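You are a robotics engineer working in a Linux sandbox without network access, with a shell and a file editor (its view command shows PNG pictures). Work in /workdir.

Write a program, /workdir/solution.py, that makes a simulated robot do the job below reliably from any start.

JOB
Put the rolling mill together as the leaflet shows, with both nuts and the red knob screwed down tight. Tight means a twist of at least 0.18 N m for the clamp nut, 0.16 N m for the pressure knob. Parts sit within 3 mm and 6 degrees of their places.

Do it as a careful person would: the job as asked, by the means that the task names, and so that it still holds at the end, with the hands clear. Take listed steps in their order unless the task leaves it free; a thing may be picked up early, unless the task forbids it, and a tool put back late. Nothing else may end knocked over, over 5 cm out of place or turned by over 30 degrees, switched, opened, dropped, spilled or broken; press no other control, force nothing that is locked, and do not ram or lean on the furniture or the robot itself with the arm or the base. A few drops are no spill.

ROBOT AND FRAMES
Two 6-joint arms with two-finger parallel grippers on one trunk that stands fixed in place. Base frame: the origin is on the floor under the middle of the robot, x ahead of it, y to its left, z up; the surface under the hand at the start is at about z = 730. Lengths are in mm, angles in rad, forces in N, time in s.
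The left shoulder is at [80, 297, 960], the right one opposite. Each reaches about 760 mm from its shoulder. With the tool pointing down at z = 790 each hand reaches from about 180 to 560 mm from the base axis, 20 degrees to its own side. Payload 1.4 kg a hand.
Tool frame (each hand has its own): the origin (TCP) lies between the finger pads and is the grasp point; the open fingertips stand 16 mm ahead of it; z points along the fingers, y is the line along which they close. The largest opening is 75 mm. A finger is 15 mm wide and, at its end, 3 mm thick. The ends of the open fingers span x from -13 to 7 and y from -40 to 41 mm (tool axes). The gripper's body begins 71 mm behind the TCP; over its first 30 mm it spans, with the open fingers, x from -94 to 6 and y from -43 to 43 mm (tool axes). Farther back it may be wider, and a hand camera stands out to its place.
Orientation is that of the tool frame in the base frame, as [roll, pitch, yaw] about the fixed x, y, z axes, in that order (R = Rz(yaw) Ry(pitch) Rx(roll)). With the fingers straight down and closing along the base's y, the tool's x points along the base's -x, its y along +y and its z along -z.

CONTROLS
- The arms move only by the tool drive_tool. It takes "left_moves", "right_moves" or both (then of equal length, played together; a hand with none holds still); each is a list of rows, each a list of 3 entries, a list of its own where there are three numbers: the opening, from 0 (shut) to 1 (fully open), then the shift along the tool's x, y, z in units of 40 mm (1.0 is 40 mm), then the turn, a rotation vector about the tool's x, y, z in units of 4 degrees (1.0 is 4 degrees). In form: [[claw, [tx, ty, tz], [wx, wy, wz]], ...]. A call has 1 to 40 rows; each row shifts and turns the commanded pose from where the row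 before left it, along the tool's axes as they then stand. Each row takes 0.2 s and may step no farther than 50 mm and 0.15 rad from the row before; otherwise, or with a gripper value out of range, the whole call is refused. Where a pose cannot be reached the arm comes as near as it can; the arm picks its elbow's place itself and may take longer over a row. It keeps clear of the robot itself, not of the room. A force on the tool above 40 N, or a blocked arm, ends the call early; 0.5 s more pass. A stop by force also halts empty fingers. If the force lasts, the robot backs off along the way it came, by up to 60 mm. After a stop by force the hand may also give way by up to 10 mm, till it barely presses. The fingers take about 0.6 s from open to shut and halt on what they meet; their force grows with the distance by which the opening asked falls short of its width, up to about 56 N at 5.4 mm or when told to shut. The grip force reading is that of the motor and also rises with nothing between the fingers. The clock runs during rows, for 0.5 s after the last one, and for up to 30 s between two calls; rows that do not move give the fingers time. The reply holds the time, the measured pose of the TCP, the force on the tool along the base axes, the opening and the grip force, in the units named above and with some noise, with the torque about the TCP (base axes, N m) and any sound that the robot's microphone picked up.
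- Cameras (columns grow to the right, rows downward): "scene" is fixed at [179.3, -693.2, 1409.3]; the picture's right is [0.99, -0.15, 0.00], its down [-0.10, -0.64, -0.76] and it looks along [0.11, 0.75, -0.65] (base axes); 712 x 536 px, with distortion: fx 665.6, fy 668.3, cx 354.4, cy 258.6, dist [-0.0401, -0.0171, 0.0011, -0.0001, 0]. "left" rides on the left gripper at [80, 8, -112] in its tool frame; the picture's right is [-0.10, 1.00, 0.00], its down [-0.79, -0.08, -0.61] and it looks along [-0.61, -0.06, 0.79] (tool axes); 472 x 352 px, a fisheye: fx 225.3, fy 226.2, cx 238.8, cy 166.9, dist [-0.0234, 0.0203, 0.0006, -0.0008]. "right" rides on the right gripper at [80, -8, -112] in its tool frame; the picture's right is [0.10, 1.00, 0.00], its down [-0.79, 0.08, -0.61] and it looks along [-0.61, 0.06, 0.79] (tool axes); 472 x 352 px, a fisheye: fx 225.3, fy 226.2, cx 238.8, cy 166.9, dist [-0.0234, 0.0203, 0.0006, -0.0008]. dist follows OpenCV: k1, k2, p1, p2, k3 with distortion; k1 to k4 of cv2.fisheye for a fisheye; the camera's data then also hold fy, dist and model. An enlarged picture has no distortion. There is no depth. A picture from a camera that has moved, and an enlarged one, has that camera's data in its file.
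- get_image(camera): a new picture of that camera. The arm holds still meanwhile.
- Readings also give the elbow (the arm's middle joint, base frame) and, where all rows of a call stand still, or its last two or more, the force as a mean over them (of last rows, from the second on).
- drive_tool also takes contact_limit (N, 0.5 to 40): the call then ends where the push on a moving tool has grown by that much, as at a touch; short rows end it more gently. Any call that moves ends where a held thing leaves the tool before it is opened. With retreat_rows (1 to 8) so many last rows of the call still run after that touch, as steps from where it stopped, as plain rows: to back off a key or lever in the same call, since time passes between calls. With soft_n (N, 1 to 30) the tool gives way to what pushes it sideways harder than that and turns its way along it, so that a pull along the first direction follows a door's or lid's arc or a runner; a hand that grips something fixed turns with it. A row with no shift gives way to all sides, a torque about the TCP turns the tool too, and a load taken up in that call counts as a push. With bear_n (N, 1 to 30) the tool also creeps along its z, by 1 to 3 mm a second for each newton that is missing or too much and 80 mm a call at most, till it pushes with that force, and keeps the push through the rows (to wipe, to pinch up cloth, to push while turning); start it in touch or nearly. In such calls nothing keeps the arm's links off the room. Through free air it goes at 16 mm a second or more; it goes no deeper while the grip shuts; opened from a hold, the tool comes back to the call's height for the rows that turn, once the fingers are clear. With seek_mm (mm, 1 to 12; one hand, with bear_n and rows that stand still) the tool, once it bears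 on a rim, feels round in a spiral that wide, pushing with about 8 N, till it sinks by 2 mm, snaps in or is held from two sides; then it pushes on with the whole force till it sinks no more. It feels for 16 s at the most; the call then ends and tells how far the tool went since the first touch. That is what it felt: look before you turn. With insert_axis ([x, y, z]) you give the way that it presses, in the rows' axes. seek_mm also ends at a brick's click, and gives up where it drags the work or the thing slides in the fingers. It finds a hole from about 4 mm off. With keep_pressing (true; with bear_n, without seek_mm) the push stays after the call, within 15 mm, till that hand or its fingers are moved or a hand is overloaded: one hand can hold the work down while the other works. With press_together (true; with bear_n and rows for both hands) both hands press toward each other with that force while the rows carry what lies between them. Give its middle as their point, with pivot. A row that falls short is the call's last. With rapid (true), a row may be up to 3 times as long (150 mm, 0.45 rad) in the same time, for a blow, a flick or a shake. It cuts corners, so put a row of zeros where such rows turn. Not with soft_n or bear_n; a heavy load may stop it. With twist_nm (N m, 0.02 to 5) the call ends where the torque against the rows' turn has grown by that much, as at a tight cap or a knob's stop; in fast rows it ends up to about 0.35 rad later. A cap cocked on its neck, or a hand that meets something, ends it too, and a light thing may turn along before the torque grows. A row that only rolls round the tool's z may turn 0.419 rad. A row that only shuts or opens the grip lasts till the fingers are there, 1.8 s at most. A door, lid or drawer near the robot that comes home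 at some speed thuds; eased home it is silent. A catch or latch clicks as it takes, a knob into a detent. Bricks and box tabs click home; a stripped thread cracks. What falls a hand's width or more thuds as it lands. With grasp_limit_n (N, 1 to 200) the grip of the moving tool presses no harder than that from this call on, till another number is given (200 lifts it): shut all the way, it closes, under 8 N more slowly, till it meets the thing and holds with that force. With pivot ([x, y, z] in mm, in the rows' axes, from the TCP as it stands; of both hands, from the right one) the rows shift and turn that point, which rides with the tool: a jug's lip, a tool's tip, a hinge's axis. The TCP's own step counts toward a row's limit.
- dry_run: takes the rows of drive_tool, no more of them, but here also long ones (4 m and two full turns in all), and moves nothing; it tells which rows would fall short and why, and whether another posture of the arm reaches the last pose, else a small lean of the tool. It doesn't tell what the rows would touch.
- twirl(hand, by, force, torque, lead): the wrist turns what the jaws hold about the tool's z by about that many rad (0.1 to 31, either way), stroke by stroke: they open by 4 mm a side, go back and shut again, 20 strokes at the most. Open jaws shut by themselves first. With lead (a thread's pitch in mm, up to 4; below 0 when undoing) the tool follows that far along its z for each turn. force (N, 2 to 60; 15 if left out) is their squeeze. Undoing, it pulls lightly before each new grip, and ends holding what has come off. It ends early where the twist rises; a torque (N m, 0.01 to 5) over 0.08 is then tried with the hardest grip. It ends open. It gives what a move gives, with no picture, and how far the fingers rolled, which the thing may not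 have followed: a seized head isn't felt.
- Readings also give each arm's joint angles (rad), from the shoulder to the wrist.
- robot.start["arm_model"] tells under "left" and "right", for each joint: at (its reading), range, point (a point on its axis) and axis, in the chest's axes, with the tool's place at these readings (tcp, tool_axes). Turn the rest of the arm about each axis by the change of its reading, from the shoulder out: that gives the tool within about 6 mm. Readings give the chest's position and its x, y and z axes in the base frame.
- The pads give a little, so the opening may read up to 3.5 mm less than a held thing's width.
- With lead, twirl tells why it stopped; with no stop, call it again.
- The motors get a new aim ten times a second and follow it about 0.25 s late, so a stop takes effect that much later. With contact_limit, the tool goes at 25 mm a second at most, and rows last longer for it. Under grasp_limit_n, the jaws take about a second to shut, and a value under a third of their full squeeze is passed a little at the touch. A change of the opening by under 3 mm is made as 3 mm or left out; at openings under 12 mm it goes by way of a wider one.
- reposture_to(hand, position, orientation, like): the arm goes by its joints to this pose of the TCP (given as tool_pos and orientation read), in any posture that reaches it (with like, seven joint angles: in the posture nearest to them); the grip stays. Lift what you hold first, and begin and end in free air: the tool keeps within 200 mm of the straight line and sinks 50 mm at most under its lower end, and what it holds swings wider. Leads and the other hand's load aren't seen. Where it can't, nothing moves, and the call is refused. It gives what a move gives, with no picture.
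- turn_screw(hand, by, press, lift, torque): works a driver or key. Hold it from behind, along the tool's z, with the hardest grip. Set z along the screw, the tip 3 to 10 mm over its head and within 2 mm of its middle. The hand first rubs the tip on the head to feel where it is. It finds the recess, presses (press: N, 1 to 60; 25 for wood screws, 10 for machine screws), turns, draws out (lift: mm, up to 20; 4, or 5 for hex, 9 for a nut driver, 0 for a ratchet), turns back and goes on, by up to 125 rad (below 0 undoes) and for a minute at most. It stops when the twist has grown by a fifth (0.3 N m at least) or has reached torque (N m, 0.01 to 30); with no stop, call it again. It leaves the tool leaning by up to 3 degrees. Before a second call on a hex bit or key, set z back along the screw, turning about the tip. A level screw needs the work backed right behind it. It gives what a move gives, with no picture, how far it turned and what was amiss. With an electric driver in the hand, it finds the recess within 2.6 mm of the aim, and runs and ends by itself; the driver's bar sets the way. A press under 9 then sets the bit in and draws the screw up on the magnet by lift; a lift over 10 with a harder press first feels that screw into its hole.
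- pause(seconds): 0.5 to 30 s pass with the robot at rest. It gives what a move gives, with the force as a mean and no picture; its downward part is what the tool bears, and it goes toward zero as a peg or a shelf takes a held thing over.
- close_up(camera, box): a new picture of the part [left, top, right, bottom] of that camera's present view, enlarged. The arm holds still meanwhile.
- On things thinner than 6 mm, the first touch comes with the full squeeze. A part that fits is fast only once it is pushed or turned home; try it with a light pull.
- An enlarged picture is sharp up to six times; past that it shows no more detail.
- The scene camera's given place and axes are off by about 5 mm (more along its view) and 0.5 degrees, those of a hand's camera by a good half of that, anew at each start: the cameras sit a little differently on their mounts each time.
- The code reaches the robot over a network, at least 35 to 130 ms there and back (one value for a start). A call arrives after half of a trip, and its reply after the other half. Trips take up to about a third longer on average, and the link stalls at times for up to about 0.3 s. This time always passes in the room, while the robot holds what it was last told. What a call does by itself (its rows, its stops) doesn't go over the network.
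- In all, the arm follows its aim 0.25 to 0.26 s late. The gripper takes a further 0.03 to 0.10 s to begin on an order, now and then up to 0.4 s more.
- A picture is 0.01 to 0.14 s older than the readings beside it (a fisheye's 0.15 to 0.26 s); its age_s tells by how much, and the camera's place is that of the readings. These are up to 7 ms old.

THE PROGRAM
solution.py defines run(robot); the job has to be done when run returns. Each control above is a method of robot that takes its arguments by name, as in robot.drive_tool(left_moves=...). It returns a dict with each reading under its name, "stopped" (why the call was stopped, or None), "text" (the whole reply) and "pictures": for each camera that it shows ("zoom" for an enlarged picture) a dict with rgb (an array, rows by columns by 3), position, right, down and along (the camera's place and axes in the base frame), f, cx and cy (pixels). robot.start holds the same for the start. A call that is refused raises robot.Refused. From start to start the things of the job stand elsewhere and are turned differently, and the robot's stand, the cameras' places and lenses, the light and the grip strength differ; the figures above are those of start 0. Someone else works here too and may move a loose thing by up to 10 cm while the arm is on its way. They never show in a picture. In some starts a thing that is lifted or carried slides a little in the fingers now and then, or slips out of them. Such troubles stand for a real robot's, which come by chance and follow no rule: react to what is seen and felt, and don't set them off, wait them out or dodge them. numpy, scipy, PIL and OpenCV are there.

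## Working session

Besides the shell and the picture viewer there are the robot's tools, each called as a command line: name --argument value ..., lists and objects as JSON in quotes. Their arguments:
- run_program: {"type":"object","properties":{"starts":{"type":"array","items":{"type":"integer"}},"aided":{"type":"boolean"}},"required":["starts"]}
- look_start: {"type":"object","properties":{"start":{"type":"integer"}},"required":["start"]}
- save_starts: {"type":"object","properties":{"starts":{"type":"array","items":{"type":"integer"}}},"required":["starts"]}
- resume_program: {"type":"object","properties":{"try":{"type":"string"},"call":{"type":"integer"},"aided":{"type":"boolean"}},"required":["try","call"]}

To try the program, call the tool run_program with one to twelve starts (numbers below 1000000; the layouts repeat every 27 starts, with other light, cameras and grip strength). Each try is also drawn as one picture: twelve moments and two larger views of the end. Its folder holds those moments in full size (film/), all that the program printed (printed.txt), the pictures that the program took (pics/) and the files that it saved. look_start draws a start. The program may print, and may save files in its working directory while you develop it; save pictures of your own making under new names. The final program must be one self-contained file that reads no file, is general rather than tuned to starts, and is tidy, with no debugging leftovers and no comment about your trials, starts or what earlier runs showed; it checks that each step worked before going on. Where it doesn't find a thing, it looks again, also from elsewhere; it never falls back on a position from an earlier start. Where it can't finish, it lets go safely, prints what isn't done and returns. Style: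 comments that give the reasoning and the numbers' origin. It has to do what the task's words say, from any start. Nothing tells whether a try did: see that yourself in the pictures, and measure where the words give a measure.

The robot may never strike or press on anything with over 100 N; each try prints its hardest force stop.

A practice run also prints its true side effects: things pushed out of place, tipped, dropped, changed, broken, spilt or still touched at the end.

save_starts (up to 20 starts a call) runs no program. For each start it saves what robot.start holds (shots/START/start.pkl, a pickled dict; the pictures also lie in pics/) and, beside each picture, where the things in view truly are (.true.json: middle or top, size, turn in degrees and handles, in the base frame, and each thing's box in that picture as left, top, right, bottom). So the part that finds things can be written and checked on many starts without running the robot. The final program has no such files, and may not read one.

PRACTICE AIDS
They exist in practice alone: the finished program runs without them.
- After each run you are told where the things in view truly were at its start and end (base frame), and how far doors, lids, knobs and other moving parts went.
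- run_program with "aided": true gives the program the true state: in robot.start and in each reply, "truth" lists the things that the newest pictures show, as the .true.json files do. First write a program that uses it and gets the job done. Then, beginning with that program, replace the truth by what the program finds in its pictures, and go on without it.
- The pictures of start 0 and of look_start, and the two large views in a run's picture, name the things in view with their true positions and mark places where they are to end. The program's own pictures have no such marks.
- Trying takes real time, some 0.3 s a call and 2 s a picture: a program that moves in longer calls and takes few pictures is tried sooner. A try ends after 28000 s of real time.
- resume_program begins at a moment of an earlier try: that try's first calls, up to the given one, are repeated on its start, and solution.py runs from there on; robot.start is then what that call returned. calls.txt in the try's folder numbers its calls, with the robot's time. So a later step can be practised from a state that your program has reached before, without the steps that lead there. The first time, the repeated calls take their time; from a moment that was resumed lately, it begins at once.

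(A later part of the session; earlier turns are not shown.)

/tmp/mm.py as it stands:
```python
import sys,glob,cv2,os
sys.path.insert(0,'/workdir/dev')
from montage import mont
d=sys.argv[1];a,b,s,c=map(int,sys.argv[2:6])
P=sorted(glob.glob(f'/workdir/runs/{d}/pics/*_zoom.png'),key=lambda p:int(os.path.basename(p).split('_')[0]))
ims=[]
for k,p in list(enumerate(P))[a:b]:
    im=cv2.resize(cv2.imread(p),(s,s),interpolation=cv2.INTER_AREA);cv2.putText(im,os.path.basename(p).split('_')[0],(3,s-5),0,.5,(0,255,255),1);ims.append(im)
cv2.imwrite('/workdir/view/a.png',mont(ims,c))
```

View /workdir/view/a.png

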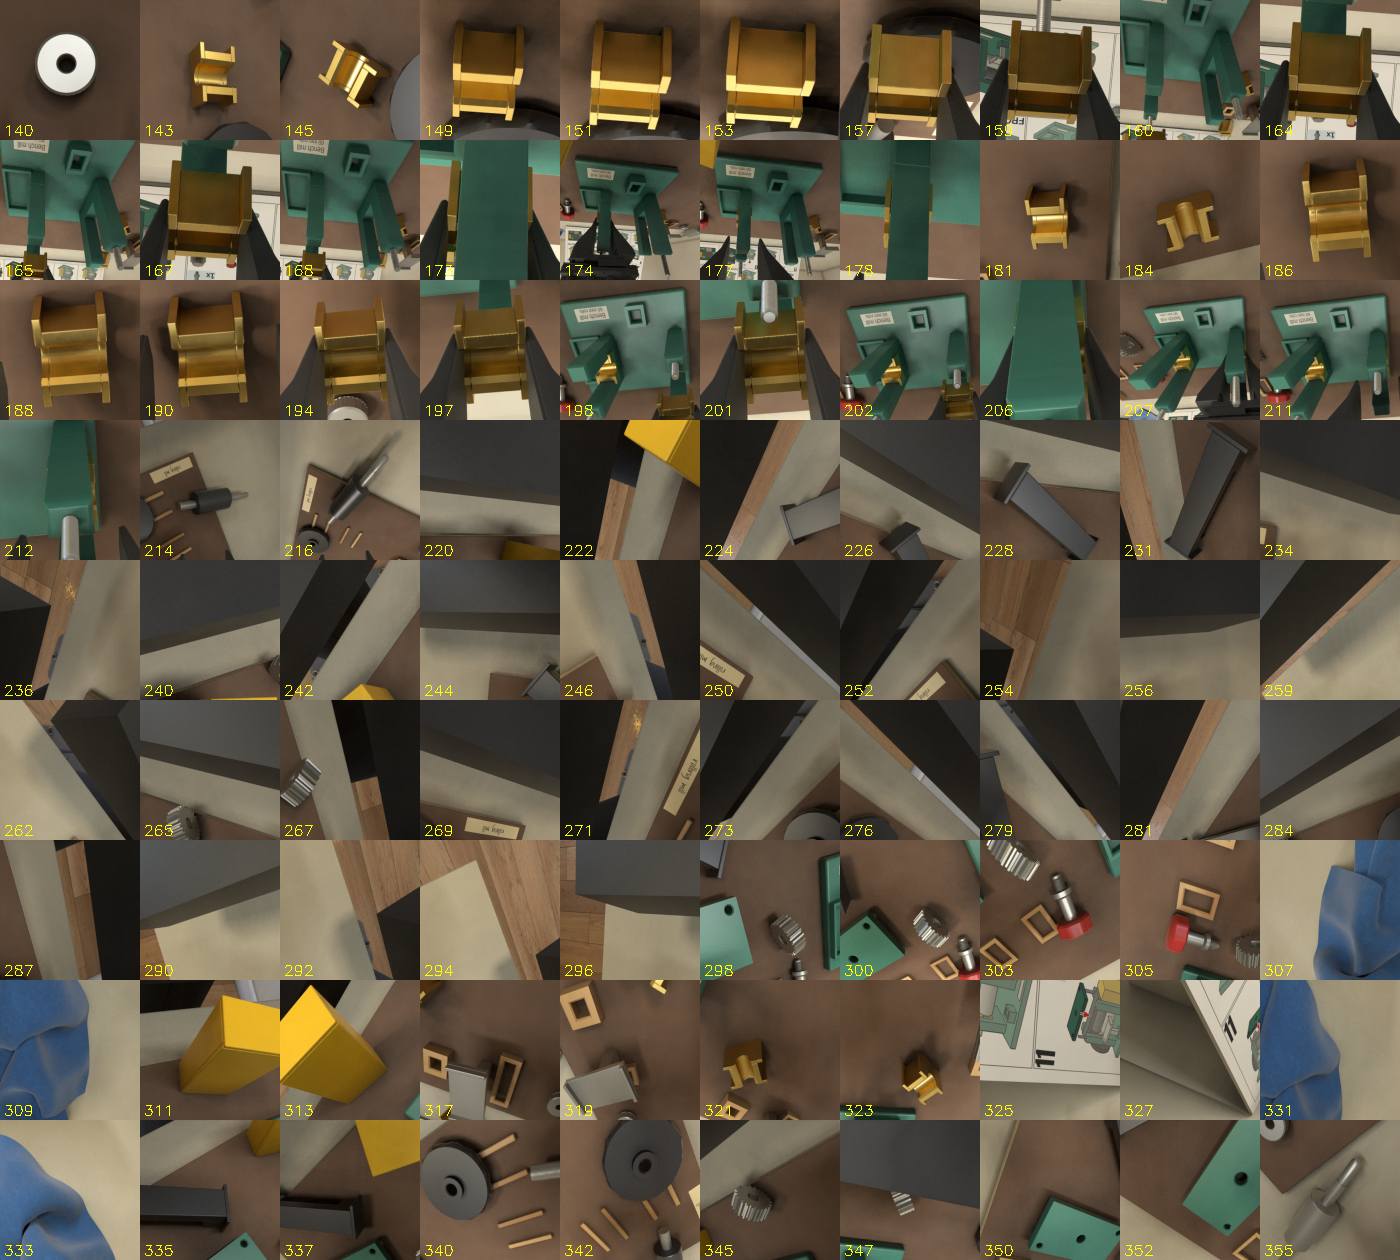

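```bash
cd /workdir && python /tmp/mm.py 038_start215 139 239 140 10; grep -n "def roller_shape" -A14 src/c_parts.py; sed -n 1,118p src/f_find.py
```

```text
38:def roller_shape(long_ends):
39-    pieces = [lathe([(16.6, -30.3), (17, -29.9), (17, 29.9), (16.6, 30.3)], 1)]
40-    pieces += [lathe([(6, s * 30.3), (6, s * 57.2)], 1, sides=18) for s in BOTH]
41-    pieces += [lathe([(5, s * 57.2), (5, s * 77.9), (3.5, s * 79.7)], 1, sides=18) for s in long_ends]
42-    return Shape(pieces, step=2)
43-
44-
45-def yoke_shape():
46-    pieces = [box(-12.9, 12.9, -54, 54, -1.3, 13)]
47-    for s in BOTH:
48-        pieces += [box(-17.9, 17.9, s * 54, s * 56.6, -13, 13), box(-12.9, 12.9, s * 35.6, s * 54, -13, -1.3)]
49-    return Shape(pieces, step=2)
50-
51-
52-def gear_shape():


# ----------------------------------------------------------------------------------------------
# Finding parts: edges that nothing known accounts for mark the places worth trying, every way of
# lying is tried there, and the poses that account for the most edge length win.
# ----------------------------------------------------------------------------------------------

FRAME = frame_shape()
# From above the bridge plate hides nearly all of the frame, but the studs hold it to within half a mm.
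BRIDGED_FRAME = Shape(FRAME.pieces + [piece + BRIDGE_HEIGHT * Z for piece in BRIDGE.shape.pieces],
                      FRAME.lines + [(loop + BRIDGE_HEIGHT * Z, up) for loop, up in BRIDGE.shape.lines], step=2.5)
HERE = np.eye(4)
FIXTURES = Shape(MAT.pieces + FRAME.pieces, MAT.lines + FRAME.lines, step=4)
# The share of a wrongly placed outline that finds some edge all the same.
CHANCE = 0.35
# A guess gains 1 for each mm of edge that it explains, and this for each square mm of its colour.
AREA_WORTH = 0.1
# It is plain if some view shows it whole and its edges fit far better than by chance.
Guess = collections.namedtuple('Guess', 'kind T match gain plain')


def ground_level(point):
    return 0.0 if (point[:2] > MAT.low[:2]).all() and (point[:2] < MAT.high[:2]).all() else TABLE_Z


def grounded(shape, T):
    """A pose that was seen to float or sink by a few mm, put on the mat or the table."""
    lowest = apply(T, shape.hull)[:, 2].min()
    return shifted(T, ((0 if lowest > TABLE_Z / 2 else TABLE_Z) - lowest) * Z) if lowest < 4 else T


def register(view):
    """Corrects a view's pose, good to about 3 mm as it comes, by the mat and the frame where it shows them."""
    if edge_match(FIXTURES, HERE, view)[1] > 300:
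        T = slide_into_place(FIXTURES, HERE, view, 7, rolls=(-1, 0, 1))[0]
        T = fit(FIXTURES, T, [view], stiffness(3, 0.5), (3, 1.5), expected=HERE, limit=800)[0]
        if edge_match(FIXTURES, T, view)[0] > 0.4:
            view.move(inv(T))


def silhouette(view, pieces, T=HERE, grow=0):
    mask = np.zeros(view.size[::-1], np.uint8)
    for piece in pieces:
        points = apply(T, piece)
        points = points[(points - view.T[:3, 3]) @ view.T[:3, 2] > 5]
        if len(points):
            cv2.fillConvexPoly(mask, cv2.convexHull((8 * view.project(points)).round().astype(np.int32)), 1, shift=3)
    return grown(mask, grow)


def grown(mask, pixels):
    disc = cv2.getStructuringElement(cv2.MORPH_ELLIPSE, (2 * round(abs(pixels)) + 1,) * 2)
    return (cv2.dilate if pixels > 0 else cv2.erode)(mask.astype(np.uint8), disc) > 0


def weigh_pixels(view, known):
    """Maps, one for each colour of part, from 1 (such a part is here) to -1 (none is), 0 where it cannot be told.

    Bare ground is a wide smooth stretch with the tint of the table or the mat.  Tints are logs of
    red over green and green over blue; the limits come from pictures of the parts and the ground."""
    x, y, _ = np.moveaxis(view.on_level(np.stack(np.meshgrid(*map(np.arange, view.size)), -1), TABLE_Z), -1, 0)
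    scale = view.scale(view.on_level(view.size / 2, 0))
    usable = (x > TABLE.low[0] + 8) & (x < 400) & (y > TABLE.low[1] + 8) & (y < TABLE.high[1] - 40)
    for shape, T in view.blockers + known:
        usable &= ~silhouette(view, shape.pieces, T, 2 + scale)
    red, green, blue = np.moveaxis(np.log(cv2.GaussianBlur(view.rgb.astype(np.float32), (0, 0), 1.2) + 8), -1, 0)
    on_mat, frame = silhouette(view, MAT.pieces[:1]), silhouette(view, FRAME.pieces, grow=2 * scale)
    tones = np.array([red - green, green - blue, green])
    as_table = tones - on_mat * np.float32([0.16, 0.05, -0.6])[:, None, None]
    plain = usable & ~frame & (abs(as_table[0] - 0.1) < 0.15) & (abs(as_table[1] - 0.17) < 0.15)
    usual = np.median(as_table[:, plain], 1) if plain.sum() > 2000 else np.array([0.1, 0.17, 5.1])
    warm, yellow, bright = tones - usual[:, None, None]
    tinted = dict(red=warm > 0.5, yellow=(yellow > 0.28) & (warm <= 0.5), green=(warm < -0.17) & (yellow > warm + 0.08))
    cloth = grown((yellow < -0.3) & (warm < -0.1), 1.5 * scale)
    unlike = as_table - usual[:, None, None]
    odd = (np.hypot(unlike[0], 0.7 * unlike[1]) > 0.11) & (on_mat | (red < math.log(250)))
    odd |= (unlike[1] < -0.05) & (unlike[2] < -0.35)         # shadows are dark as well, but no bluer than the ground
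    smooth = (np.sqrt(cv2.blur(sum(g * g for g in view.slopes).mean(2), (3, 3))) < 0.016) & ~odd
    _, labels, stats, _ = cv2.connectedComponentsWithStats(smooth.astype(np.uint8), connectivity=4)
    ground = grown(smooth & (stats[labels, cv2.CC_STAT_AREA] > (42 * scale) ** 2), 2) & ~odd
    ground |= cloth | frame & tinted['green']
    # Shadows, steel that mirrors the ground, and whatever is seen at the nests or the mat's rim are doubtful.
    rim = grown(on_mat, 3 * scale) & ~grown(on_mat, -3 * scale)
    nests = silhouette(view, MAT.pieces[1:] + [MAT.lines[0][0]], grow=2 * scale)
    tinted['yellow'] &= ~nests | (yellow > 0.45)
    grey = np.where(nests | rim | frame, 0.1, np.where(odd & (unlike[0] < 0), 1, 0.4))
    # Brass shines white in places, and most of the knob is steel.
    shares = dict(grey=1, dark=np.where(bright < -0.68, 1.4, 0.6), red=1, yellow=0.3, green=0)
    view.evidence = dict(usable=usable, head=tinted['red'] & usable)
    for colour, share in shares.items():
        chance = grey * share
        for other, mask in tinted.items():
            chance = np.where(mask, 1 if other == colour else -0.3 if other == 'yellow' else -1, chance)
        view.evidence[colour] = np.where(ground, -1, chance) * usable
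    view.evidence = {name: image.astype(np.float32) for name, image in view.evidence.items()}


def look_up(view, image, points):
    pixel = view.project(points).astype(np.float32)
    return cv2.remap(image, pixel, None, cv2.INTER_NEAREST)


def likely_places(views, colour):
    """Places on the table, at least 15 mm apart, where the views show something of a colour."""
    grid = np.stack(np.meshgrid(np.arange(-200, 400, 4.0), np.arange(-540, 560, 4.0), [10], indexing='ij'), -1)[:, :, 0]
    total = count = 0
    for view in views:
        shown = view.evidence['head' if colour == 'red' else colour]
        blurred = cv2.GaussianBlur(np.maximum(shown, 0), (0, 0), 5 * view.scale(view.on_level(view.size / 2, 0)))
        total, count = total + look_up(view, blurred, grid), count + look_up(view, view.evidence['usable'], grid)
    density, places = total / np.maximum(count, 1), []
    while density.max() > (0.24 if colour == 'grey' else 0.35):
        places.append(grid[np.unravel_index(density.argmax(), density.shape)])
        density[norm(grid - places[-1], axis=2) < 15] = 0
    return places


def best_lies(kind, place, view, reach, lies, count=3):
```

View /workdir/view/a.png

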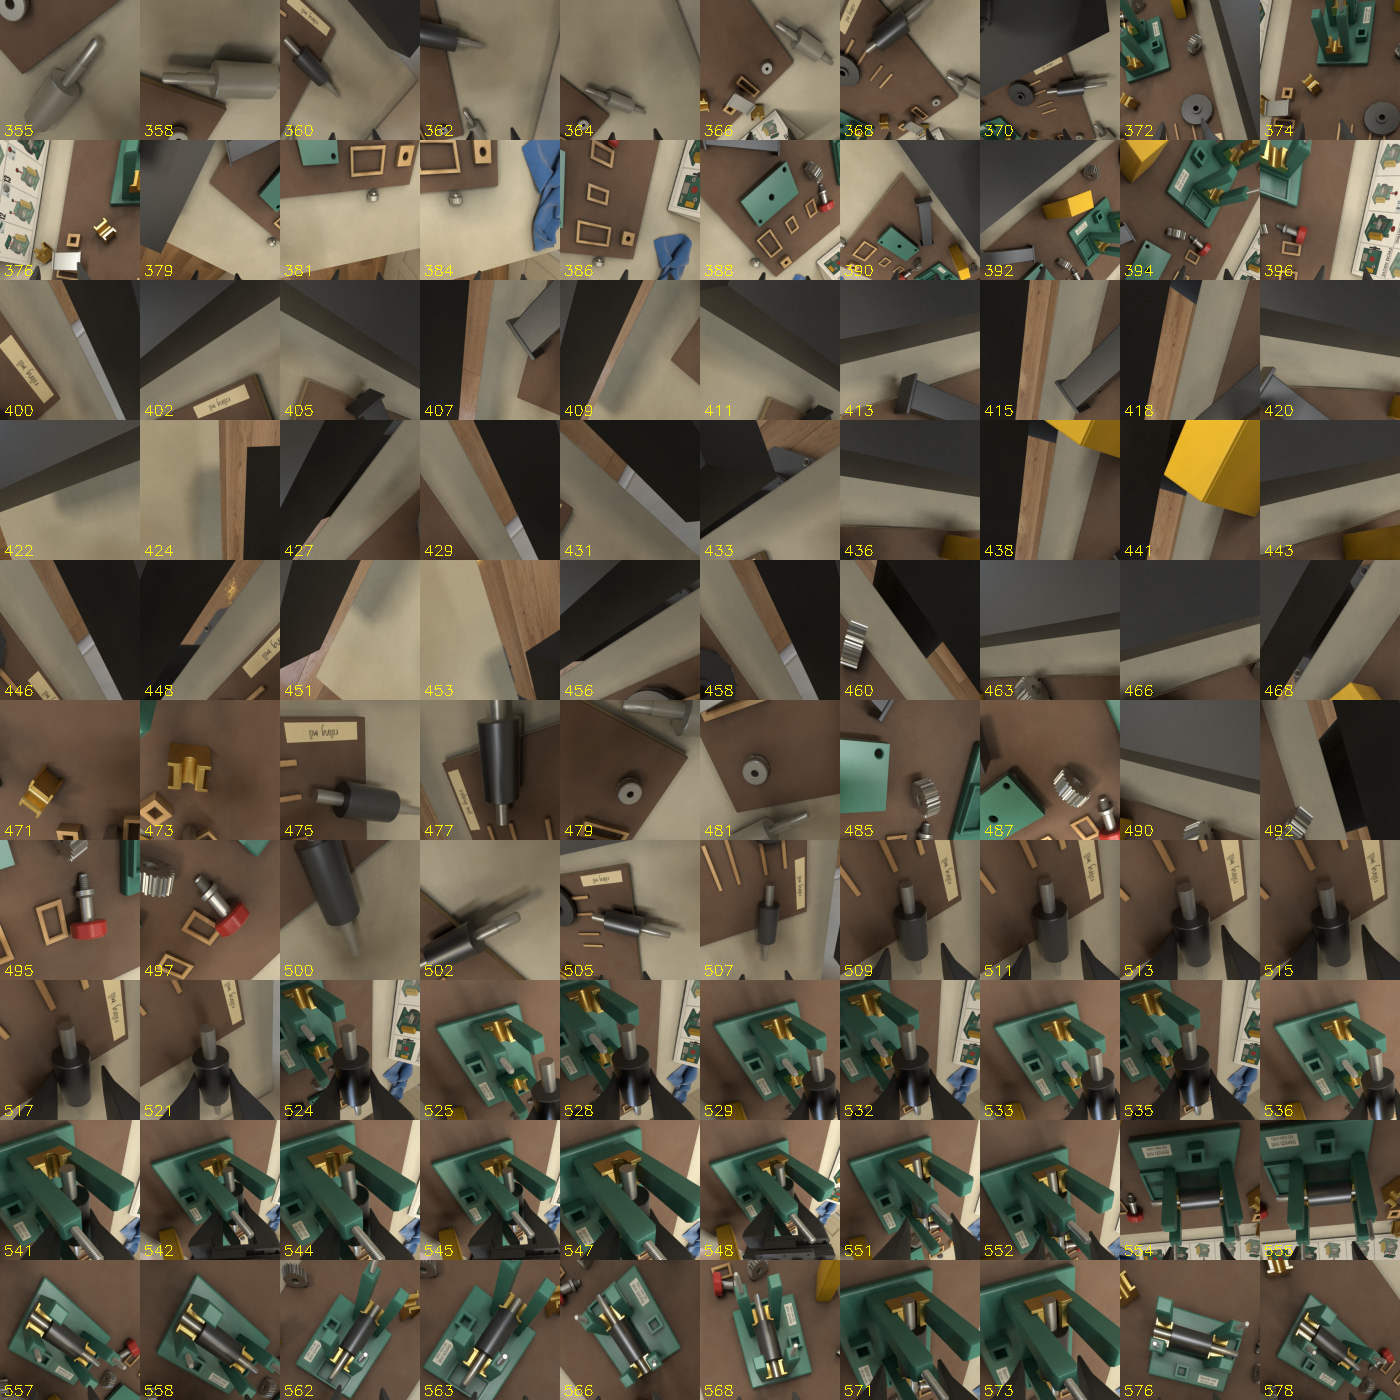

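```bash
cd /workdir && cat dev/st.py | head -60; cat dev/lib.py | head; grep -n "def look" -A22 src/d_robot.py | head -50; grep -n "^TABLE\|^MAT\|^BENCH\|^WALL" -A2 src/*.py | head -30; ls runs/036_start146 | head; ls runs/036_start146/v | head -4; sed -n 1,45p dev/hook_dev.py; cat runs/038_start215/pics/364_zoom.json
```

```text
import sys
sys.path.insert(0,'/workdir/dev')
from lib import *
import types
def tell(m): return 'hand' if m is None else '%s tilt%.0f z%s x%s w%.0f+%.0f s%d @%s'%(m.arm.name[0],np.degrees(np.arccos(-m.tool[2,2])),np.round(m.tool[:3,2],1),np.round(m.tool[:3,0],1),m.width,m.opening-m.width,m.slide,m.tool[:3,3].round())
def truth_state(s):
    start=pickle.load(open(f'/workdir/shots/{s}/start.pkl','rb'));shop=Fitter(types.SimpleNamespace(start=start,Refused=RuntimeError));K={k.name:k for k in KIT};T={}
    for f in glob.glob(f'/workdir/shots/{s}/pics/*.true.json'):
        d=json.load(open(f))
        for t in d if isinstance(d,list) else d.get('things',d): T[(t['name'],tuple(t['centre']))]=t
    o=np.array([t['centre'] for t in T.values() if t['name']=='bridge plate'][0])*[1,1,0]+[35,247,739]
    for a in shop.arms:
        a.base=a.usual_base=pose(p=-o);a.q=np.array([0.25*a.side,-0.35,1.35,1.35,0,0]);a.aim=a.reading=forward(a.q,a.side)[0]
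    for t in T.values():
        k=K[t['name']];c=np.array(t['centre'])-o;h=t['foot_top_z'][1]-t['foot_top_z'][0];bb=box(*np.c_[k.shape.low,k.shape.high].ravel())
        Rs=[rot_z(a)@rot_x(t['tilt'])@rot_z(-a) for a in range(0,360,15)];R=rot_z(t['yaw']+90)@min(Rs,key=lambda R:round(abs(np.ptp(bb@R[2])-h)))
        U=pose(R,c-R@k.shape.middle);low=apply(U,k.shape.hull)[:,2].min();g=0 if abs(low)<2 else -9 if abs(low+9)<2 else low
        shop.parts.append(Part(k,shifted(U,(g-low)*Z)))
    shop.scenery=[(TABLE,HERE),(MAT,HERE),(WALL,HERE),(FRAME,HERE),(LEAFLET,pose(p=(275,-10,-9)))]
    return shop,leaflet_steps()
def state(run,k):
    if run.isdigit(): return truth_state(int(run))
    S=pickle.load(open(f'/workdir/runs/{run}/state{k}.pkl','rb'));start=pickle.load(open('/workdir/shots/0/start.pkl','rb'))
    shop=Fitter(types.SimpleNamespace(start=start,Refused=RuntimeError));seats=leaflet_steps()
    for a,d in zip(shop.arms,S['arms']): a.__dict__.update(d);a.base=a.usual_base
    shop.scenery=[(TABLE,HERE),(MAT,HERE),(WALL,HERE),(FRAME,HERE),(LEAFLET,S['leaflet'])];shop.hunches=S['hunches'];K={k.name:k for k in KIT}
    for n,T,sure,k in S['parts']:
        p=Part(K[n],T,sure);shop.parts.append(p)
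        if k is not None: p.seat=seats[k];seats[k].part=p
    return shop,seats
import sys,pickle,time,glob,json
sys.path.insert(0,'/workdir/dev')
import base as B
from montage import mont
for _f in sorted(glob.glob('/workdir/src/*.py')): exec(compile(open(_f).read(),_f,'exec'))
np.set_printoptions(precision=2,suppress=True,linewidth=170)
def draw(view,items,k=1,col=(255,0,255),blockers=False):
    im=cv2.resize(view.rgb[:,:,::-1],None,fx=k,fy=k,interpolation=cv2.INTER_CUBIC)
    keep=view.blockers
    if not blockers: view.blockers=[]
270:    def look(self, points, widest=300):
271-        """An enlarged picture that just holds the points."""
272-        pixels = self.fisheye(np.asarray(points))
273-        size = np.array(self.lens['rgb'].shape[1::-1])
274-        low, high = np.clip(pixels.min(0), 0, size - 1), np.clip(pixels.max(0), 0, size - 1)
275-        half = np.clip((high - low) / 2, 30, widest / 2)
276-        middle = np.clip((low + high) / 2, half, size - 1 - half)
277-        corners = np.r_[middle - half, middle + half].round().astype(int).tolist()
278-        picture = self.robot.close_up(camera=self.name, box=corners)['pictures']['zoom']
279-        view = View(picture)
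280-        view.q, view.opening = backward(view.T @ inv(self.given_mount), self.side), self.opening
281-        self.q = view.q
282-        self.place_view(view)
283-        return view
284-
285-    def place_view(self, view):
286-        """Gives a view the pose that the present calibration says it was taken from."""
287-        T = self.tool(view.q)
288-        view.T = T @ self.mount
289-        view.blockers = [(GRIPPER_BODY, T)] + [(FINGERS[s], T @ pose(p=Y * s * view.opening / 2)) for s in BOTH]
src/d_robot.py:20:BENCH = Shape([box(-80, 162, -442, 442, 798, 862), box(-80, 0, -40, 40, 862, 2000)], step=900)
src/d_robot.py-21-
src/d_robot.py-22-
--
src/e_room.py:8:TABLE_Z = -9.0                                    # the mat is 9 mm thick
src/e_room.py-9-
src/e_room.py-10-
--
src/e_room.py:23:MAT = mat_shape()
src/e_room.py:24:TABLE = Shape([box(-205, 600, -540, 590, -60, TABLE_Z)], step=500)
src/e_room.py:25:WALL = Shape([box(-900, 900, 585, 700, -800, 900)], step=900)
src/e_room.py-26-# An A3 card that leans back at 60 degrees; the origin is in the middle of its foot.
src/e_room.py-27-LEAFLET = Shape([prism([(0, 0), (148.5, 257), (151, 255.5), (3, 0)], -210, 210)], step=6)
calls.txt
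film
film.png
log.txt
pics
printed.txt
solution.py
state-1.pkl
state0.pkl
state1.pkl
1.jpg
1.pkl
10.jpg
10.pkl
import pickle,traceback,sys,time,os,json
np.set_printoptions(precision=1,suppress=True,linewidth=200)
CFG=__CFG__;CFG.update(CFG.get(os.getcwd().split('start')[-1],{}))
SEEN=set();WALL_T={};CLOCK=[0];LOG=open('log.txt','w',buffering=1);COUNT=[0];SHOP=[None];CALLS=[0];T0=time.time()
def pack(v): return dict(png=cv2.imencode('.png',v.rgb)[1],T=v.T,f=v.f,centre=v.centre,blockers=[T for _,T in v.blockers[:3]],arm='')
def tell(m): return 'hand' if m is None else '%s tilt%.0f x%s w%.0f+%.0f s%d @%s'%(m.arm.name[0],np.degrees(np.arccos(-m.tool[2,2])),np.round(m.tool[:3,0],1),m.width,m.opening-m.width,m.slide,m.tool[:3,3].round())
def overlay(view,items):
    im=view.rgb[:,:,::-1].copy()
    for sh,T in items:
        for (u,v) in view.edges(sh,T,3000)[2]: cv2.circle(im,(int(u*16),int(v*16)),9,(255,0,255),-1,cv2.LINE_AA,4)
    return im
def fmt(w):
    if isinstance(w,np.ndarray) and w.shape==(6,) and abs(w[3:]).max()<.7: return str(w*[1,1,1,57.3,57.3,57.3])
    if isinstance(w,(float,np.floating)): return '%.2f'%w
    if isinstance(w,tuple): return ' '.join(map(fmt,w))
    return str(w)
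def note(tag,*w):
    s=SHOP[0]
    if tag=='INSPECTED':
        views,found,spot,radius=w
        for v in views: note('inspect',v,[(p.kind.shape,p.T) for p in found])
        return note('found',spot.round(),radius,[(p.kind.name,p.T[:3,3].round(),p.T[2,:3].round(2)) for p in found],'%.0f'%(time.time()-T0))
    if tag=='SURVEY':
        pickle.dump(dict(views=[pack(v) for v in w[0]],bases=[a.base for a in s.arms],cal=[(a.offsets,a.mount) for a in s.arms]),open('survey.pkl','wb'))
        return note('survey',len(s.parts),'missing',[k.name for k in dict.fromkeys(KIT) if sum(p.kind is k for p in s.parts)<KIT.count(k)],len(s.hunches),'%.0f'%(time.time()-T0))
    if w and isinstance(w[0],View):
        COUNT[0]+=1;im=overlay(w[0],w[1]);cv2.putText(im,f'{COUNT[0]} {tag}',(3,16),0,.6,(0,255,255),1);os.makedirs('v',exist_ok=True);cv2.imwrite(f'v/{COUNT[0]}.jpg',im)
        pickle.dump(dict(pack(w[0]),blockers=[(NAMES.get(id(s)),T) for s,T in w[0].blockers],items=[(NAMES.get(id(s)),T) for s,T in w[1]]),open(f'v/{COUNT[0]}.pkl','wb'));w=('#%d'%COUNT[0],)+w[2:]
    if tag=='SETBACK' and not isinstance(w[0],Setback): print('CRASH',''.join(traceback.format_exception(w[0])))
    if tag=='route': w=(w[0],' | '.join(tell(a)+' > '+tell(b) for a,b in w[1]))
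    print(f'c{CALLS[0]}',tag,*map(fmt,w),file=LOG)
NAMES={id(k.shape):k.name for k in KIT};NAMES.update({id(FRAME):'FRAME',id(GRIPPER_BODY):'body',id(FINGERS[-1]):'f-1',id(FINGERS[1]):'f1',id(LEAFLET):'LEAFLET',id(FIXTURES):'FIXTURES'})
class Counted:
    def __init__(s,r): s.r=r;s.start=r.start;s.Refused=r.Refused;s.last=r.start
    def __getattr__(s,n):
        f=getattr(s.r,n)
        def g(**k):
            CALLS[0]+=1;t=time.time();x=f(**k);s.last=x;WALL_T[n]=WALL_T.get(n,0)+time.time()-t
            if 'clock' in x: CLOCK[0]=x['clock']
            if n=='close_up' and CFG.get('truth') and 'truth' in x and sys._getframe(3).f_code.co_name=='watch' and sys._getframe(5).f_code.co_name=='screw':
                tr=[(t['name'][-4:],t['centre'],t['yaw'],t['tilt']) for t in x['truth'] if t['centre'][2]>870 and t['name'][-3:] in('nut','nob')]
                if tr: note('TRUTH',tr)
            odd=[l for l in x['text'].split('\n') if l.strip() and not l.startswith(('clock','left_','right_','chest','left joints allow','right joints allow'))] if n!='close_up' else []
            if x.get('stopped') or n in('twirl','reposture_to') or odd and str(odd) not in SEEN: note('REPLY',n,x.get('stopped'),str(odd)[:400])
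            if CALLS[0]<3: SEEN.add(str(odd))
{"position": [332.6, 389.6, 1058.0], "right": [0.6157, 0.6507, 0.4445], "down": [0.4069, -0.7455, 0.5278], "along": [0.6748, -0.1442, -0.7238], "f": 511.4, "cx": 243.5, "cy": 498.7, "age_s": 0.216}
```

```bash
cd /workdir && sed -n 20,175p src/g_shop.py; sed -n 10,30p dev/lib.py; grep -n "def bench" -A10 src/d_robot.py; grep -n "class Part" -A45 src/*.py | cut -d- -f3- | head -60; head -30 runs/038_start215/calls.txt | awk '{printf "%s ",$4}'
```

```text
        return shifted(turned(arm.rough_base, rot(x[9:]), np.zeros(3)), x[6:9])

    def misfit(x):
        cameras = base(x) @ forward(q + x[:6], arm.side)[0] @ arm.mount
        # What the model leaves over is about 1 mm and 0.25 degrees.
        errors = np.array([offset(a, b) for a, b in zip(cameras, seen)]) / np.repeat([1.0, 0.0044], 3)
        return np.r_[errors.ravel(), x / [0.01, 0.02, 0.02, 0.04, 0.04, 0.05, 30, 30, 5, 0.008, 0.008, 0.08]]

    x = least_squares(misfit, arm.solution, loss='soft_l1', f_scale=2, x_scale='jac').x
    arm.solution, arm.offsets, arm.base, arm.usual_base = x, x[:6], base(x), base(x)


def sight_fingers(views):
    """Where a hand's camera sees its open fingers.  Their long edges trap a fit that starts at a wrong distance."""
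    starts = [T for depth in range(-9, 10, 3)
              for T in slide_into_place(OPEN_FINGERS, pose(p=depth * TO_CAMERA), views[0], 7)]
    fits = [fit(OPEN_FINGERS, T, views, stiffness(3, 0.3), (2, 1, 0.5) * 2, HERE, limit=800)[0] for T in starts]
    return max(fits, key=lambda T: sum(edge_match(OPEN_FINGERS, T, view)[0] for view in views))


def sight_frame(view, expected, doubt):
    """Match and pose of the frame, up to doubt mm off.  Its parallel edges trap a fit, so that starts over often."""
    rng, best, steady = np.random.default_rng(0), (0.0, expected), 0
    for k in range(50):
        shove = rng.normal(size=6) * np.repeat([doubt / 3.5, doubt / 1200], 3) * min(k, 1)
        start = nudged(best[1] if k % 3 else expected, shove)
        for T in slide_into_place(FRAME, start, view, doubt, rolls=range(-6, 7, 2)):
            T = fit(FRAME, T, [view], stiffness(30, 8), (6, 5, 4, 3, 2, 1, 0.5))[0]
            match = edge_match(FRAME, T, view)[0]
            steady = 0 if match > best[0] + 0.02 else steady + (match > best[0] - 0.02)
            best = max(best, (match, T), key=lambda found: found[0])
        if best[0] > 0.5 and steady >= 2:
            break
    return best


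def viewpoints(arm, target, distances, slant=20.0):
    """Joint angles from which the camera sees a point past the fingers, with the direction of each sight
    and a cost that favours the first distance, the given slant (degrees) and room in the joints."""
    sights = [rot_z(a) @ rot_y(t) for t in (8, 20, 32, 44, 56) for a in range(0, 360, 20)]
    axes = np.array([S @ DOWN @ rot_z(r) @ swing(CLEAR_SIGHT, Z) for S in sights for r in range(0, 360, 20)])
    sight = axes @ CLEAR_SIGHT
    found = []
    for rank, distance in enumerate(distances):
        T = np.tile(np.eye(4), (len(axes), 1, 1))
        T[:, :3, :3], T[:, :3, 3] = axes, target - distance * sight - axes @ arm.mount[:3, 3]
        q = arm.reach(T)
        ok = joint_room(q) > 0.06
        cost = rank + abs(np.degrees(np.arccos(-sight[:, 2])) - slant) / 15 + 0.1 / np.maximum(joint_room(q), 0.06)
        found.append((q[ok], sight[ok], cost[ok]))
    return [np.concatenate(column) for column in zip(*found)]


class Part:
    """A part as it was last seen.  sure: from close by.  grip: its pose in the tool frame while it is held."""

    def __init__(self, kind, T, sure=False):
        self.kind, self.T, self.sure, self.grip, self.seat = kind, T, sure, None, None
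        self.spin, self.lodged = np.eye(4), None

    def way_out(self):
        """Straight up, unless it got stuck on its way into a seat: then the rest of that way, and 10 mm more
        because its guides hold it back."""
        if self.lodged is None:
            return LIFT
        way, out = self.lodged.way + self.lodged.T[:3, 3] - self.T[:3, 3], unit(self.lodged.way[0])
        return np.vstack([way[0] + 10 * out, way[1:]]) if way[0] @ out > 3 else LIFT

    def refit(self, view, T, prior, reach, tries=()):
        """Its pose near T by a view, with match and edge length.  A round part's spin only matters for
        finding its teeth or lobes again, so it is kept apart from the pose that the hand goes by."""
        spins = [self.spin @ pose(rot_z(angle)) for angle in ((0, 15, 30) if self.kind is KNOB else (0,))]
        fits = [follow_up(view, self.kind.shape, T @ spin, prior, reach, [U @ spin for U in tries]) for spin in spins]
        found, match, length = max(fits, key=lambda result: result[1])
        note('fit', view, [(self.kind.shape, found)], match, length, offset(self.kind.nearest(found, T), T))
        T = self.kind.nearest(found, T)
        self.spin = inv(T) @ found
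        return T, match, length


class Shop:
    def __init__(self, robot):
        self.robot = robot
        self.arms = left, right = Arm(robot, 'left'), Arm(robot, 'right')
        left.partner, right.partner = right, left
        self.parts, self.scenery, self.hunches = [], [], []

    def things(self, without=()):
        return self.scenery + [(p.kind.shape, p.T) for p in self.parts if p.grip is None and p not in without]

    def obstacles(self, arm, without=(), alone=False, extra=()):
        """All that the arm must keep off; alone leaves out the other arm, which can be moved away."""
        # Fingertips may come closer to the ground than to other things: its height is sure, and a touch is harmless.
        things = [(shape, shifted(T, -2 * Z) if shape in (TABLE, MAT) else T) for shape, T in self.things(without)]
        things += [arm.bench(), *extra]
        if alone:
            return Obstacles(things)
        other = arm.partner
        centres, radii = other.link_balls(other.q)
        hand = apply(other.tool(), [(-44, 0, -70), (-10, 0, -10), (30, 0, -120), (84, 0, -118), (-44, 0, -130)])
        return Obstacles(things, (np.vstack([centres, hand]), np.r_[radii, 85, 52, 35, 32, 45]))

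    def back_out(self, arm):
        """Leaves a cramped place by the way that was kept for that."""
        while arm.way_out:
            arm.follow(arm.line(arm.way_out.pop(0), 7, partly=True), 0 if arm.way_out else 3)

    def travel(self, arm, goal, opening=None):
        """Moves an arm, and what it holds, to joint angles by a free way; an empty hand may change its opening."""
        self.back_out(arm)
        arm.regain_aim()
        arm.base = arm.usual_base
        load = None if arm.held is None else apply(arm.held.grip, arm.held.kind.shape.skin)
        obstacles = self.obstacles(arm, extra=[(LOW_THINGS, HERE)])

        def clearance(q, opening=opening or arm.opening):
            return obstacles.arm_clearance(arm, q, opening, load, cap=60)

        out = runway(arm, arm.q, lambda q: clearance(q, arm.opening))
        back = runway(arm, goal, clearance)[::-1]
        way = find_way(out[-1], back[0], clearance)
        if opening:
            # The fingers keep still until they are in the open, or they could close on what they have just let go.
            if len(out) > 1:
                arm.follow(out[1:], 0)
            arm.asked_opening, out = opening, []
        arm.follow(np.vstack([*out[1:], paced(way, 45 if load is None else 32), *back[1:], goal]))

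    def park(self, arm):
        """Folds an arm up over its own end of the bench."""
        home = np.array([0.25 * arm.side, -0.35, 1.35, 1.35, 0, 0])
        if joint_distance(arm.q, home) > 40:
            self.travel(arm, home)

    def go_see(self, arm, target, distances, slant=20.0, unlike=(), part=None):
        """Takes an arm to a good place for seeing a point; unlike lists sight directions to keep away from."""
        q, sight, cost = viewpoints(arm, target, distances, slant)
        cost += joint_distance(q, arm.q) / 500
        for direction in unlike:
            cost += 4 * np.exp(-np.arccos(np.clip(sight @ direction, -1, 1)) / 0.35)
        obstacles = self.obstacles(arm)
        blockers = [thing for thing in self.things([part]) if thing[0] not in (TABLE, MAT)] + [arm.bench()]
        points = None if part is None else apply(part.T, part.kind.shape.skin[::len(part.kind.shape.skin) // 30])
        best = (np.inf, None)
        for k in np.argsort(cost)[:600]:
            if cost[k] >= best[0]:
                break
            eye, hidden = arm.camera(q[k])[:3, 3], 0
            if points is not None:
                hidden = np.any([s.hides(apply(inv(T), eye), apply(inv(T), points)) for s, T in blockers], 0).mean()
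            if cost[k] + 12 * hidden < best[0] and obstacles.arm_clearance(arm, q[k], arm.opening) >= 28:
                best = (cost[k] + 12 * hidden, k)
        if best[1] is None:
            raise Setback(f'the {arm.name} camera cannot get a sight there')
        self.travel(arm, q[best[1]])
        return sight[best[1]]
    if not blockers: view.blockers=[]
    for it in items:
        px=view.edges(it[0],it[1],3000)[2]
        for (u,v) in (px+.5)*k-.5: cv2.circle(im,(int(u*16),int(v*16)),8,it[2] if len(it)>2 else col,-1,cv2.LINE_AA,4)
    view.blockers=keep
    return im
def label(im,t): cv2.putText(im,str(t),(3,14),0,.5,(0,255,255),1);return im
def out(ims,cols,name='a'): cv2.imwrite(f'/workdir/view/{name}.png',mont(ims,cols))
def unpack(d):
    v=View(dict(rgb=cv2.imdecode(d['png'],1),f=d['f'],cx=d['centre'][0],cy=d['centre'][1]),d['T'])
    v.blockers=list(zip([GRIPPER_BODY,FINGERS[-1],FINGERS[1]],d['blockers']));v.arm=d['arm'];return v
def survey(s,run='01[45]'):
    S=pickle.load(open(glob.glob(f'/workdir/runs/{run}_start{s}/survey.pkl')[-1],'rb'));return [unpack(d) for d in S['views']]
KN={k.name:k for k in KIT}
SH={k.name:k.shape for k in KIT};SH.update({'FRAME':FRAME,'body':GRIPPER_BODY,'f-1':FINGERS[-1],'f1':FINGERS[1],'LEAFLET':LEAFLET,'FIXTURES':FIXTURES})
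def vload(run,n):
    d=pickle.load(open(f'/workdir/runs/{run}/v/{n}.pkl','rb'))
    v=View(dict(rgb=cv2.imdecode(d['png'],1),f=d['f'],cx=d['centre'][0],cy=d['centre'][1]),d['T'])
    v.blockers=[(SH[n],T) for n,T in d['blockers'] if n in SH];return v,d['items']
def inspections(run):
    L=open(f'/workdir/runs/{run}/log.txt').read().split('\n');ns=[]
138:    def bench(self):
139-        """The robot's bench and its pose.  Calibrating shifts the base by as much as the joints' offsets shift
140-        the hand in the middle of its range; the bench has no share in that."""
141-        q = np.array([0, 0.2, 1.6, 1.34, 0, 0])
142-        shift = (forward(q + self.offsets, self.side)[0] - forward(q, self.side)[0])[:3, 3]
143-        return BENCH, self.base @ pose(p=shift)
144-
145-    def link_balls(self, q):
146-        """Centres and radii of balls that cover the upper arm, the forearm and the wrist."""
147-        elbow, pitch, wrist = forward(q + self.offsets, self.side)[1]
148-        shoulder = np.array([60, 300 * self.side, 960])
src/g_shop.py:73:class Part:
    """A part as it was last seen.  sure: from close by.  grip: its pose in the tool frame while it is held."""

    def __init__(self, kind, T, sure=False):
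        self.kind, self.T, self.sure, self.grip, self.seat = kind, T, sure, None, None
        self.spin, self.lodged = np.eye(4), None

    def way_out(self):
        """Straight up, unless it got stuck on its way into a seat: then the rest of that way, and 10 mm more
        because its guides hold it back."""
        if self.lodged is None:
            return LIFT
        way, out = self.lodged.way + self.lodged.T[:3, 3] - self.T[:3, 3], unit(self.lodged.way[0])
        return np.vstack([way[0] + 10 * out, way[1:]]) if way[0] @ out > 3 else LIFT

    def refit(self, view, T, prior, reach, tries=()):
        """Its pose near T by a view, with match and edge length.  A round part's spin only matters for
        finding its teeth or lobes again, so it is kept apart from the pose that the hand goes by."""
        spins = [self.spin @ pose(rot_z(angle)) for angle in ((0, 15, 30) if self.kind is KNOB else (0,))]
        fits = [follow_up(view, self.kind.shape, T @ spin, prior, reach, [U @ spin for U in tries]) for spin in spins]
        found, match, length = max(fits, key=lambda result: result[1])
        note('fit', view, [(self.kind.shape, found)], match, length, offset(self.kind.nearest(found, T), T))
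        T = self.kind.nearest(found, T)
        self.spin = inv(T) @ found
        return T, match, length


class Shop:
    def __init__(self, robot):
        self.robot = robot
        self.arms = left, right = Arm(robot, 'left'), Arm(robot, 'right')
        left.partner, right.partner = right, left
        self.parts, self.scenery, self.hunches = [], [], []

    def things(self, without=()):
        return self.scenery + [(p.kind.shape, p.T) for p in self.parts if p.grip is None and p not in without]

    def obstacles(self, arm, without=(), alone=False, extra=()):
        """All that the arm must keep off; alone leaves out the other arm, which can be moved away."""
        # Fingertips may come closer to the ground than to other things: its height is sure, and a touch is harmless.
        things = [(shape, shifted(T, -2 * Z) if shape in (TABLE, MAT) else T) for shape, T in self.things(without)]
        things += [arm.bench(), *extra]
        if alone:
            return Obstacles(things)
        other = arm.partner
        centres, radii = other.link_balls(other.q)
drive_tool drive_tool drive_tool close_up drive_tool drive_tool close_up close_up drive_tool drive_tool close_up close_up drive_tool close_up close_up drive_tool close_up close_up drive_tool close_up drive_tool close_up drive_tool close_up drive_tool close_up drive_tool drive_tool close_up close_up 
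```

save_starts --starts '[215]'

```text
shots/215: start.pkl, pics/000_scene.true.json, pics/000_right.true.json, pics/000_left.true.json
```

```bash
cd /workdir && sed -n 176,266p src/g_shop.py; sed -n 28,40p dev/lib.py; ls runs/038_start215/pics/*.png | xargs -n1 basename | sort -n | head -50 | tr '\n' ' '; ls dev/*.py | tr '\n' ' '
```

```text
    # -- getting one's bearings

    def get_bearings(self):
        """Finds the frame, then each camera's place on its hand and each arm's true joint angles."""
        for arm in self.arms:
            arm.base = arm.usual_base = pose(p=[0, 0, -730 + TABLE_Z])
        # Until things have been seen, all the table is taken to be piled as high as the frame.
        pile = Shape([box(170, 1000, -900, 900, -60, 150), box(590, 1000, -900, 900, 150, 260)], step=900)
        self.scenery = [(pile, HERE)]
        for arm in self.arms[::-1]:
            self.park(arm)
        base = inv(self.find_frame()) @ self.arms[0].base
        # Then it is room for the tallest part anywhere, and for the leaflet anywhere behind the mat.
        unseen = Shape([box(-205, 260, -540, 590, TABLE_Z, 115),
                        prism([(205, 0), (355, 265), (460, 0)], -290, 290)], step=900)
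        self.scenery = [(TABLE, HERE), (MAT, HERE), (WALL, HERE), (FRAME, HERE), (unseen, HERE)]
        for k, arm in enumerate(self.arms):
            for waiting in self.arms[k:]:
                waiting.base = waiting.usual_base = waiting.rough_base = base
            self.calibrate_arm(arm)
            self.park(arm)
            base = arm.base

    def find_frame(self):
        """The frame is the largest green thing; its edges tell it from the bridge plate and the leaflet."""
        for x, y in ((420, 60), (420, -160), (420, 280), (540, 60), (300, 60)):
            arm = self.arms[y < 0]
            target = np.array([x, y, 0.0])
            self.go_see(arm, target, (480, 420), slant=25)
            view = arm.look(target + box(-170, 170, -220, 220, 0, 0))
            _, _, stats, middles = cv2.connectedComponentsWithStats(grown(view.greens(), 1).astype(np.uint8))
            best = (0.5, None)
            for k in 1 + np.argsort(-stats[1:, cv2.CC_STAT_AREA])[:3]:
                centre = view.on_level(middles[k], 35)
                if stats[k, cv2.CC_STAT_AREA] < 3000 * view.scale(centre) ** 2:
                    continue
                tries = [fit(FRAME, T, [view], stiffness(20, 5), (5, 3, 2, 1))[0] for yaw in range(-40, 41, 4)
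                         for T in slide_into_place(FRAME, pose(rot_z(yaw), centre - [0, 0, 35]), view, 45)]
                rough = max(tries, key=lambda T: edge_match(FRAME, T, view)[0], default=pose(p=centre))
                best = max(best, sight_frame(view, rough, 60), key=lambda found: found[0])
                if best[1] is not None:
                    break
            self.park(arm)
            if best[1] is not None:
                R = best[1][:3, :3]
                return pose(swing(R[:, 2], Z) @ R, best[1][:3, 3] * [1, 1, 0])
        raise Setback('the frame of the mill was not found')

    def calibrate_arm(self, arm):
        """Looks at the frame in eight postures as unlike each other as can be, and at its own fingers."""
        q, _, cost = viewpoints(arm, np.array([0, -10, 55]), (330, 390, 280), slant=25)
        obstacles, used, fingers = self.obstacles(arm), [], []
        arm.sightings, arm.solution = [], np.zeros(12)
        while len(arm.sightings) < 8:
            if len(used) == 16:
                raise Setback(f'the {arm.name} camera cannot make out the frame')
            novelty = np.min([norm((q - u) * [2, 1, 1, 1, 1, 0.6], axis=1) for u in used], 0) if used else 0
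            # The readings may be 3 cm off at first, hence the wide berth.
            k = next(k for k in np.argsort(0.1 * cost - novelty)
                     if obstacles.arm_clearance(arm, q[k], FULL_OPENING, cap=50) >= 50)
            used.append(q[k])
            self.travel(arm, q[k])
            if len(fingers) < 4:
                view = arm.look(apply(arm.tool(), box(-30, 10, -62, 62, -45, 22)))
                view.T, view.blockers = arm.given_mount, [(GRIPPER_BODY, HERE)]
                fingers.append(view)
                arm.mount = inv(sight_fingers(fingers)) @ arm.given_mount
            doubt = max(25, 70 - 15 * len(arm.sightings))
            view = arm.look(FRAME.hull + np.sign(FRAME.hull - FRAME.middle) * doubt / 3)
            match, T = sight_frame(view, HERE, doubt)
            note('cal', view, [(FRAME, T)], match, offset(T, HERE))
            if match > 0.5:
                arm.sightings.append((view.q, inv(T) @ view.T))
                calibrate(arm)

    # -- finding parts

    def loose(self):
        return [part for part in self.parts if part.seat is None and part.grip is None]

    def unseated_kinds(self):
        kinds = list(KIT)
        for part in self.parts:
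            if part not in self.loose():
                kinds.remove(part.kind)
        return kinds

    def landmarks(self, parts):
        return [thing for thing in self.scenery if thing[0] is LEAFLET] + [(part.kind.shape, part.T) for part in parts]

    v.blockers=[(SH[n],T) for n,T in d['blockers'] if n in SH];return v,d['items']
def inspections(run):
    L=open(f'/workdir/runs/{run}/log.txt').read().split('\n');ns=[]
    for l in L:
        w=l.split()
        if len(w)>2 and w[1]=='inspect': ns.append(int(w[2][1:]))
        elif len(w)>2 and w[1]=='found':
            spot=np.array(l.split('[')[1].split(']')[0].split(),float);r=float(l.split(']')[1].split()[0]);yield ns,spot,r;ns=[]
000_left.png 000_right.png 000_scene.png 006_zoom.png 010_zoom.png 011_zoom.png 015_zoom.png 016_zoom.png 019_zoom.png 020_zoom.png 023_zoom.png 024_zoom.png 027_zoom.png 030_zoom.png 033_zoom.png 036_zoom.png 040_zoom.png 041_zoom.png 044_zoom.png 045_zoom.png 048_zoom.png 049_zoom.png 052_zoom.png 053_zoom.png 056_zoom.png 059_zoom.png 061_zoom.png 064_zoom.png 068_zoom.png 070_zoom.png 072_zoom.png 075_zoom.png 077_zoom.png 079_zoom.png 082_zoom.png 084_zoom.png 086_zoom.png 090_zoom.png 092_zoom.png 095_zoom.png 097_zoom.png 099_zoom.png 101_zoom.png 104_zoom.png 106_zoom.png 108_zoom.png 112_zoom.png 114_zoom.png 117_zoom.png 119_zoom.png dev/base.py dev/bear.py dev/bear2.py dev/bear3.py dev/bear4.py dev/bear5.py dev/bench.py dev/body.py dev/brg.py dev/build.py dev/cal.py dev/cal2.py dev/cal3.py dev/calfit.py dev/calset.py dev/conn.py dev/det.py dev/elbow.py dev/elev.py dev/endpics.py dev/final037.py dev/fing.py dev/fing2.py dev/frame_ba.py dev/green.py dev/hook_dev.py dev/hook_dry.py dev/hook_dry2.py dev/hook_dry3.py dev/hook_exp.py dev/hook_survey.py dev/insp.py dev/jumps.py dev/lastpics.py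 dev/lean127.py dev/lib.py dev/matfit.py dev/meas.py dev/mem.py dev/mock.py dev/mock2.py dev/montage.py dev/partfit.py dev/plan.py dev/prof.py dev/recal.py dev/rect.py dev/rev.py dev/sag.py dev/shapefit.py dev/show.py dev/showp.py dev/st.py dev/surv.py dev/swing.py dev/t.py dev/t104.py dev/t2.py dev/takeable.py dev/tidy1.py dev/tri.py dev/v.py dev/vv.py dev/why.py dev/why2.py dev/x_screw.py dev/x_twirl.py 
```

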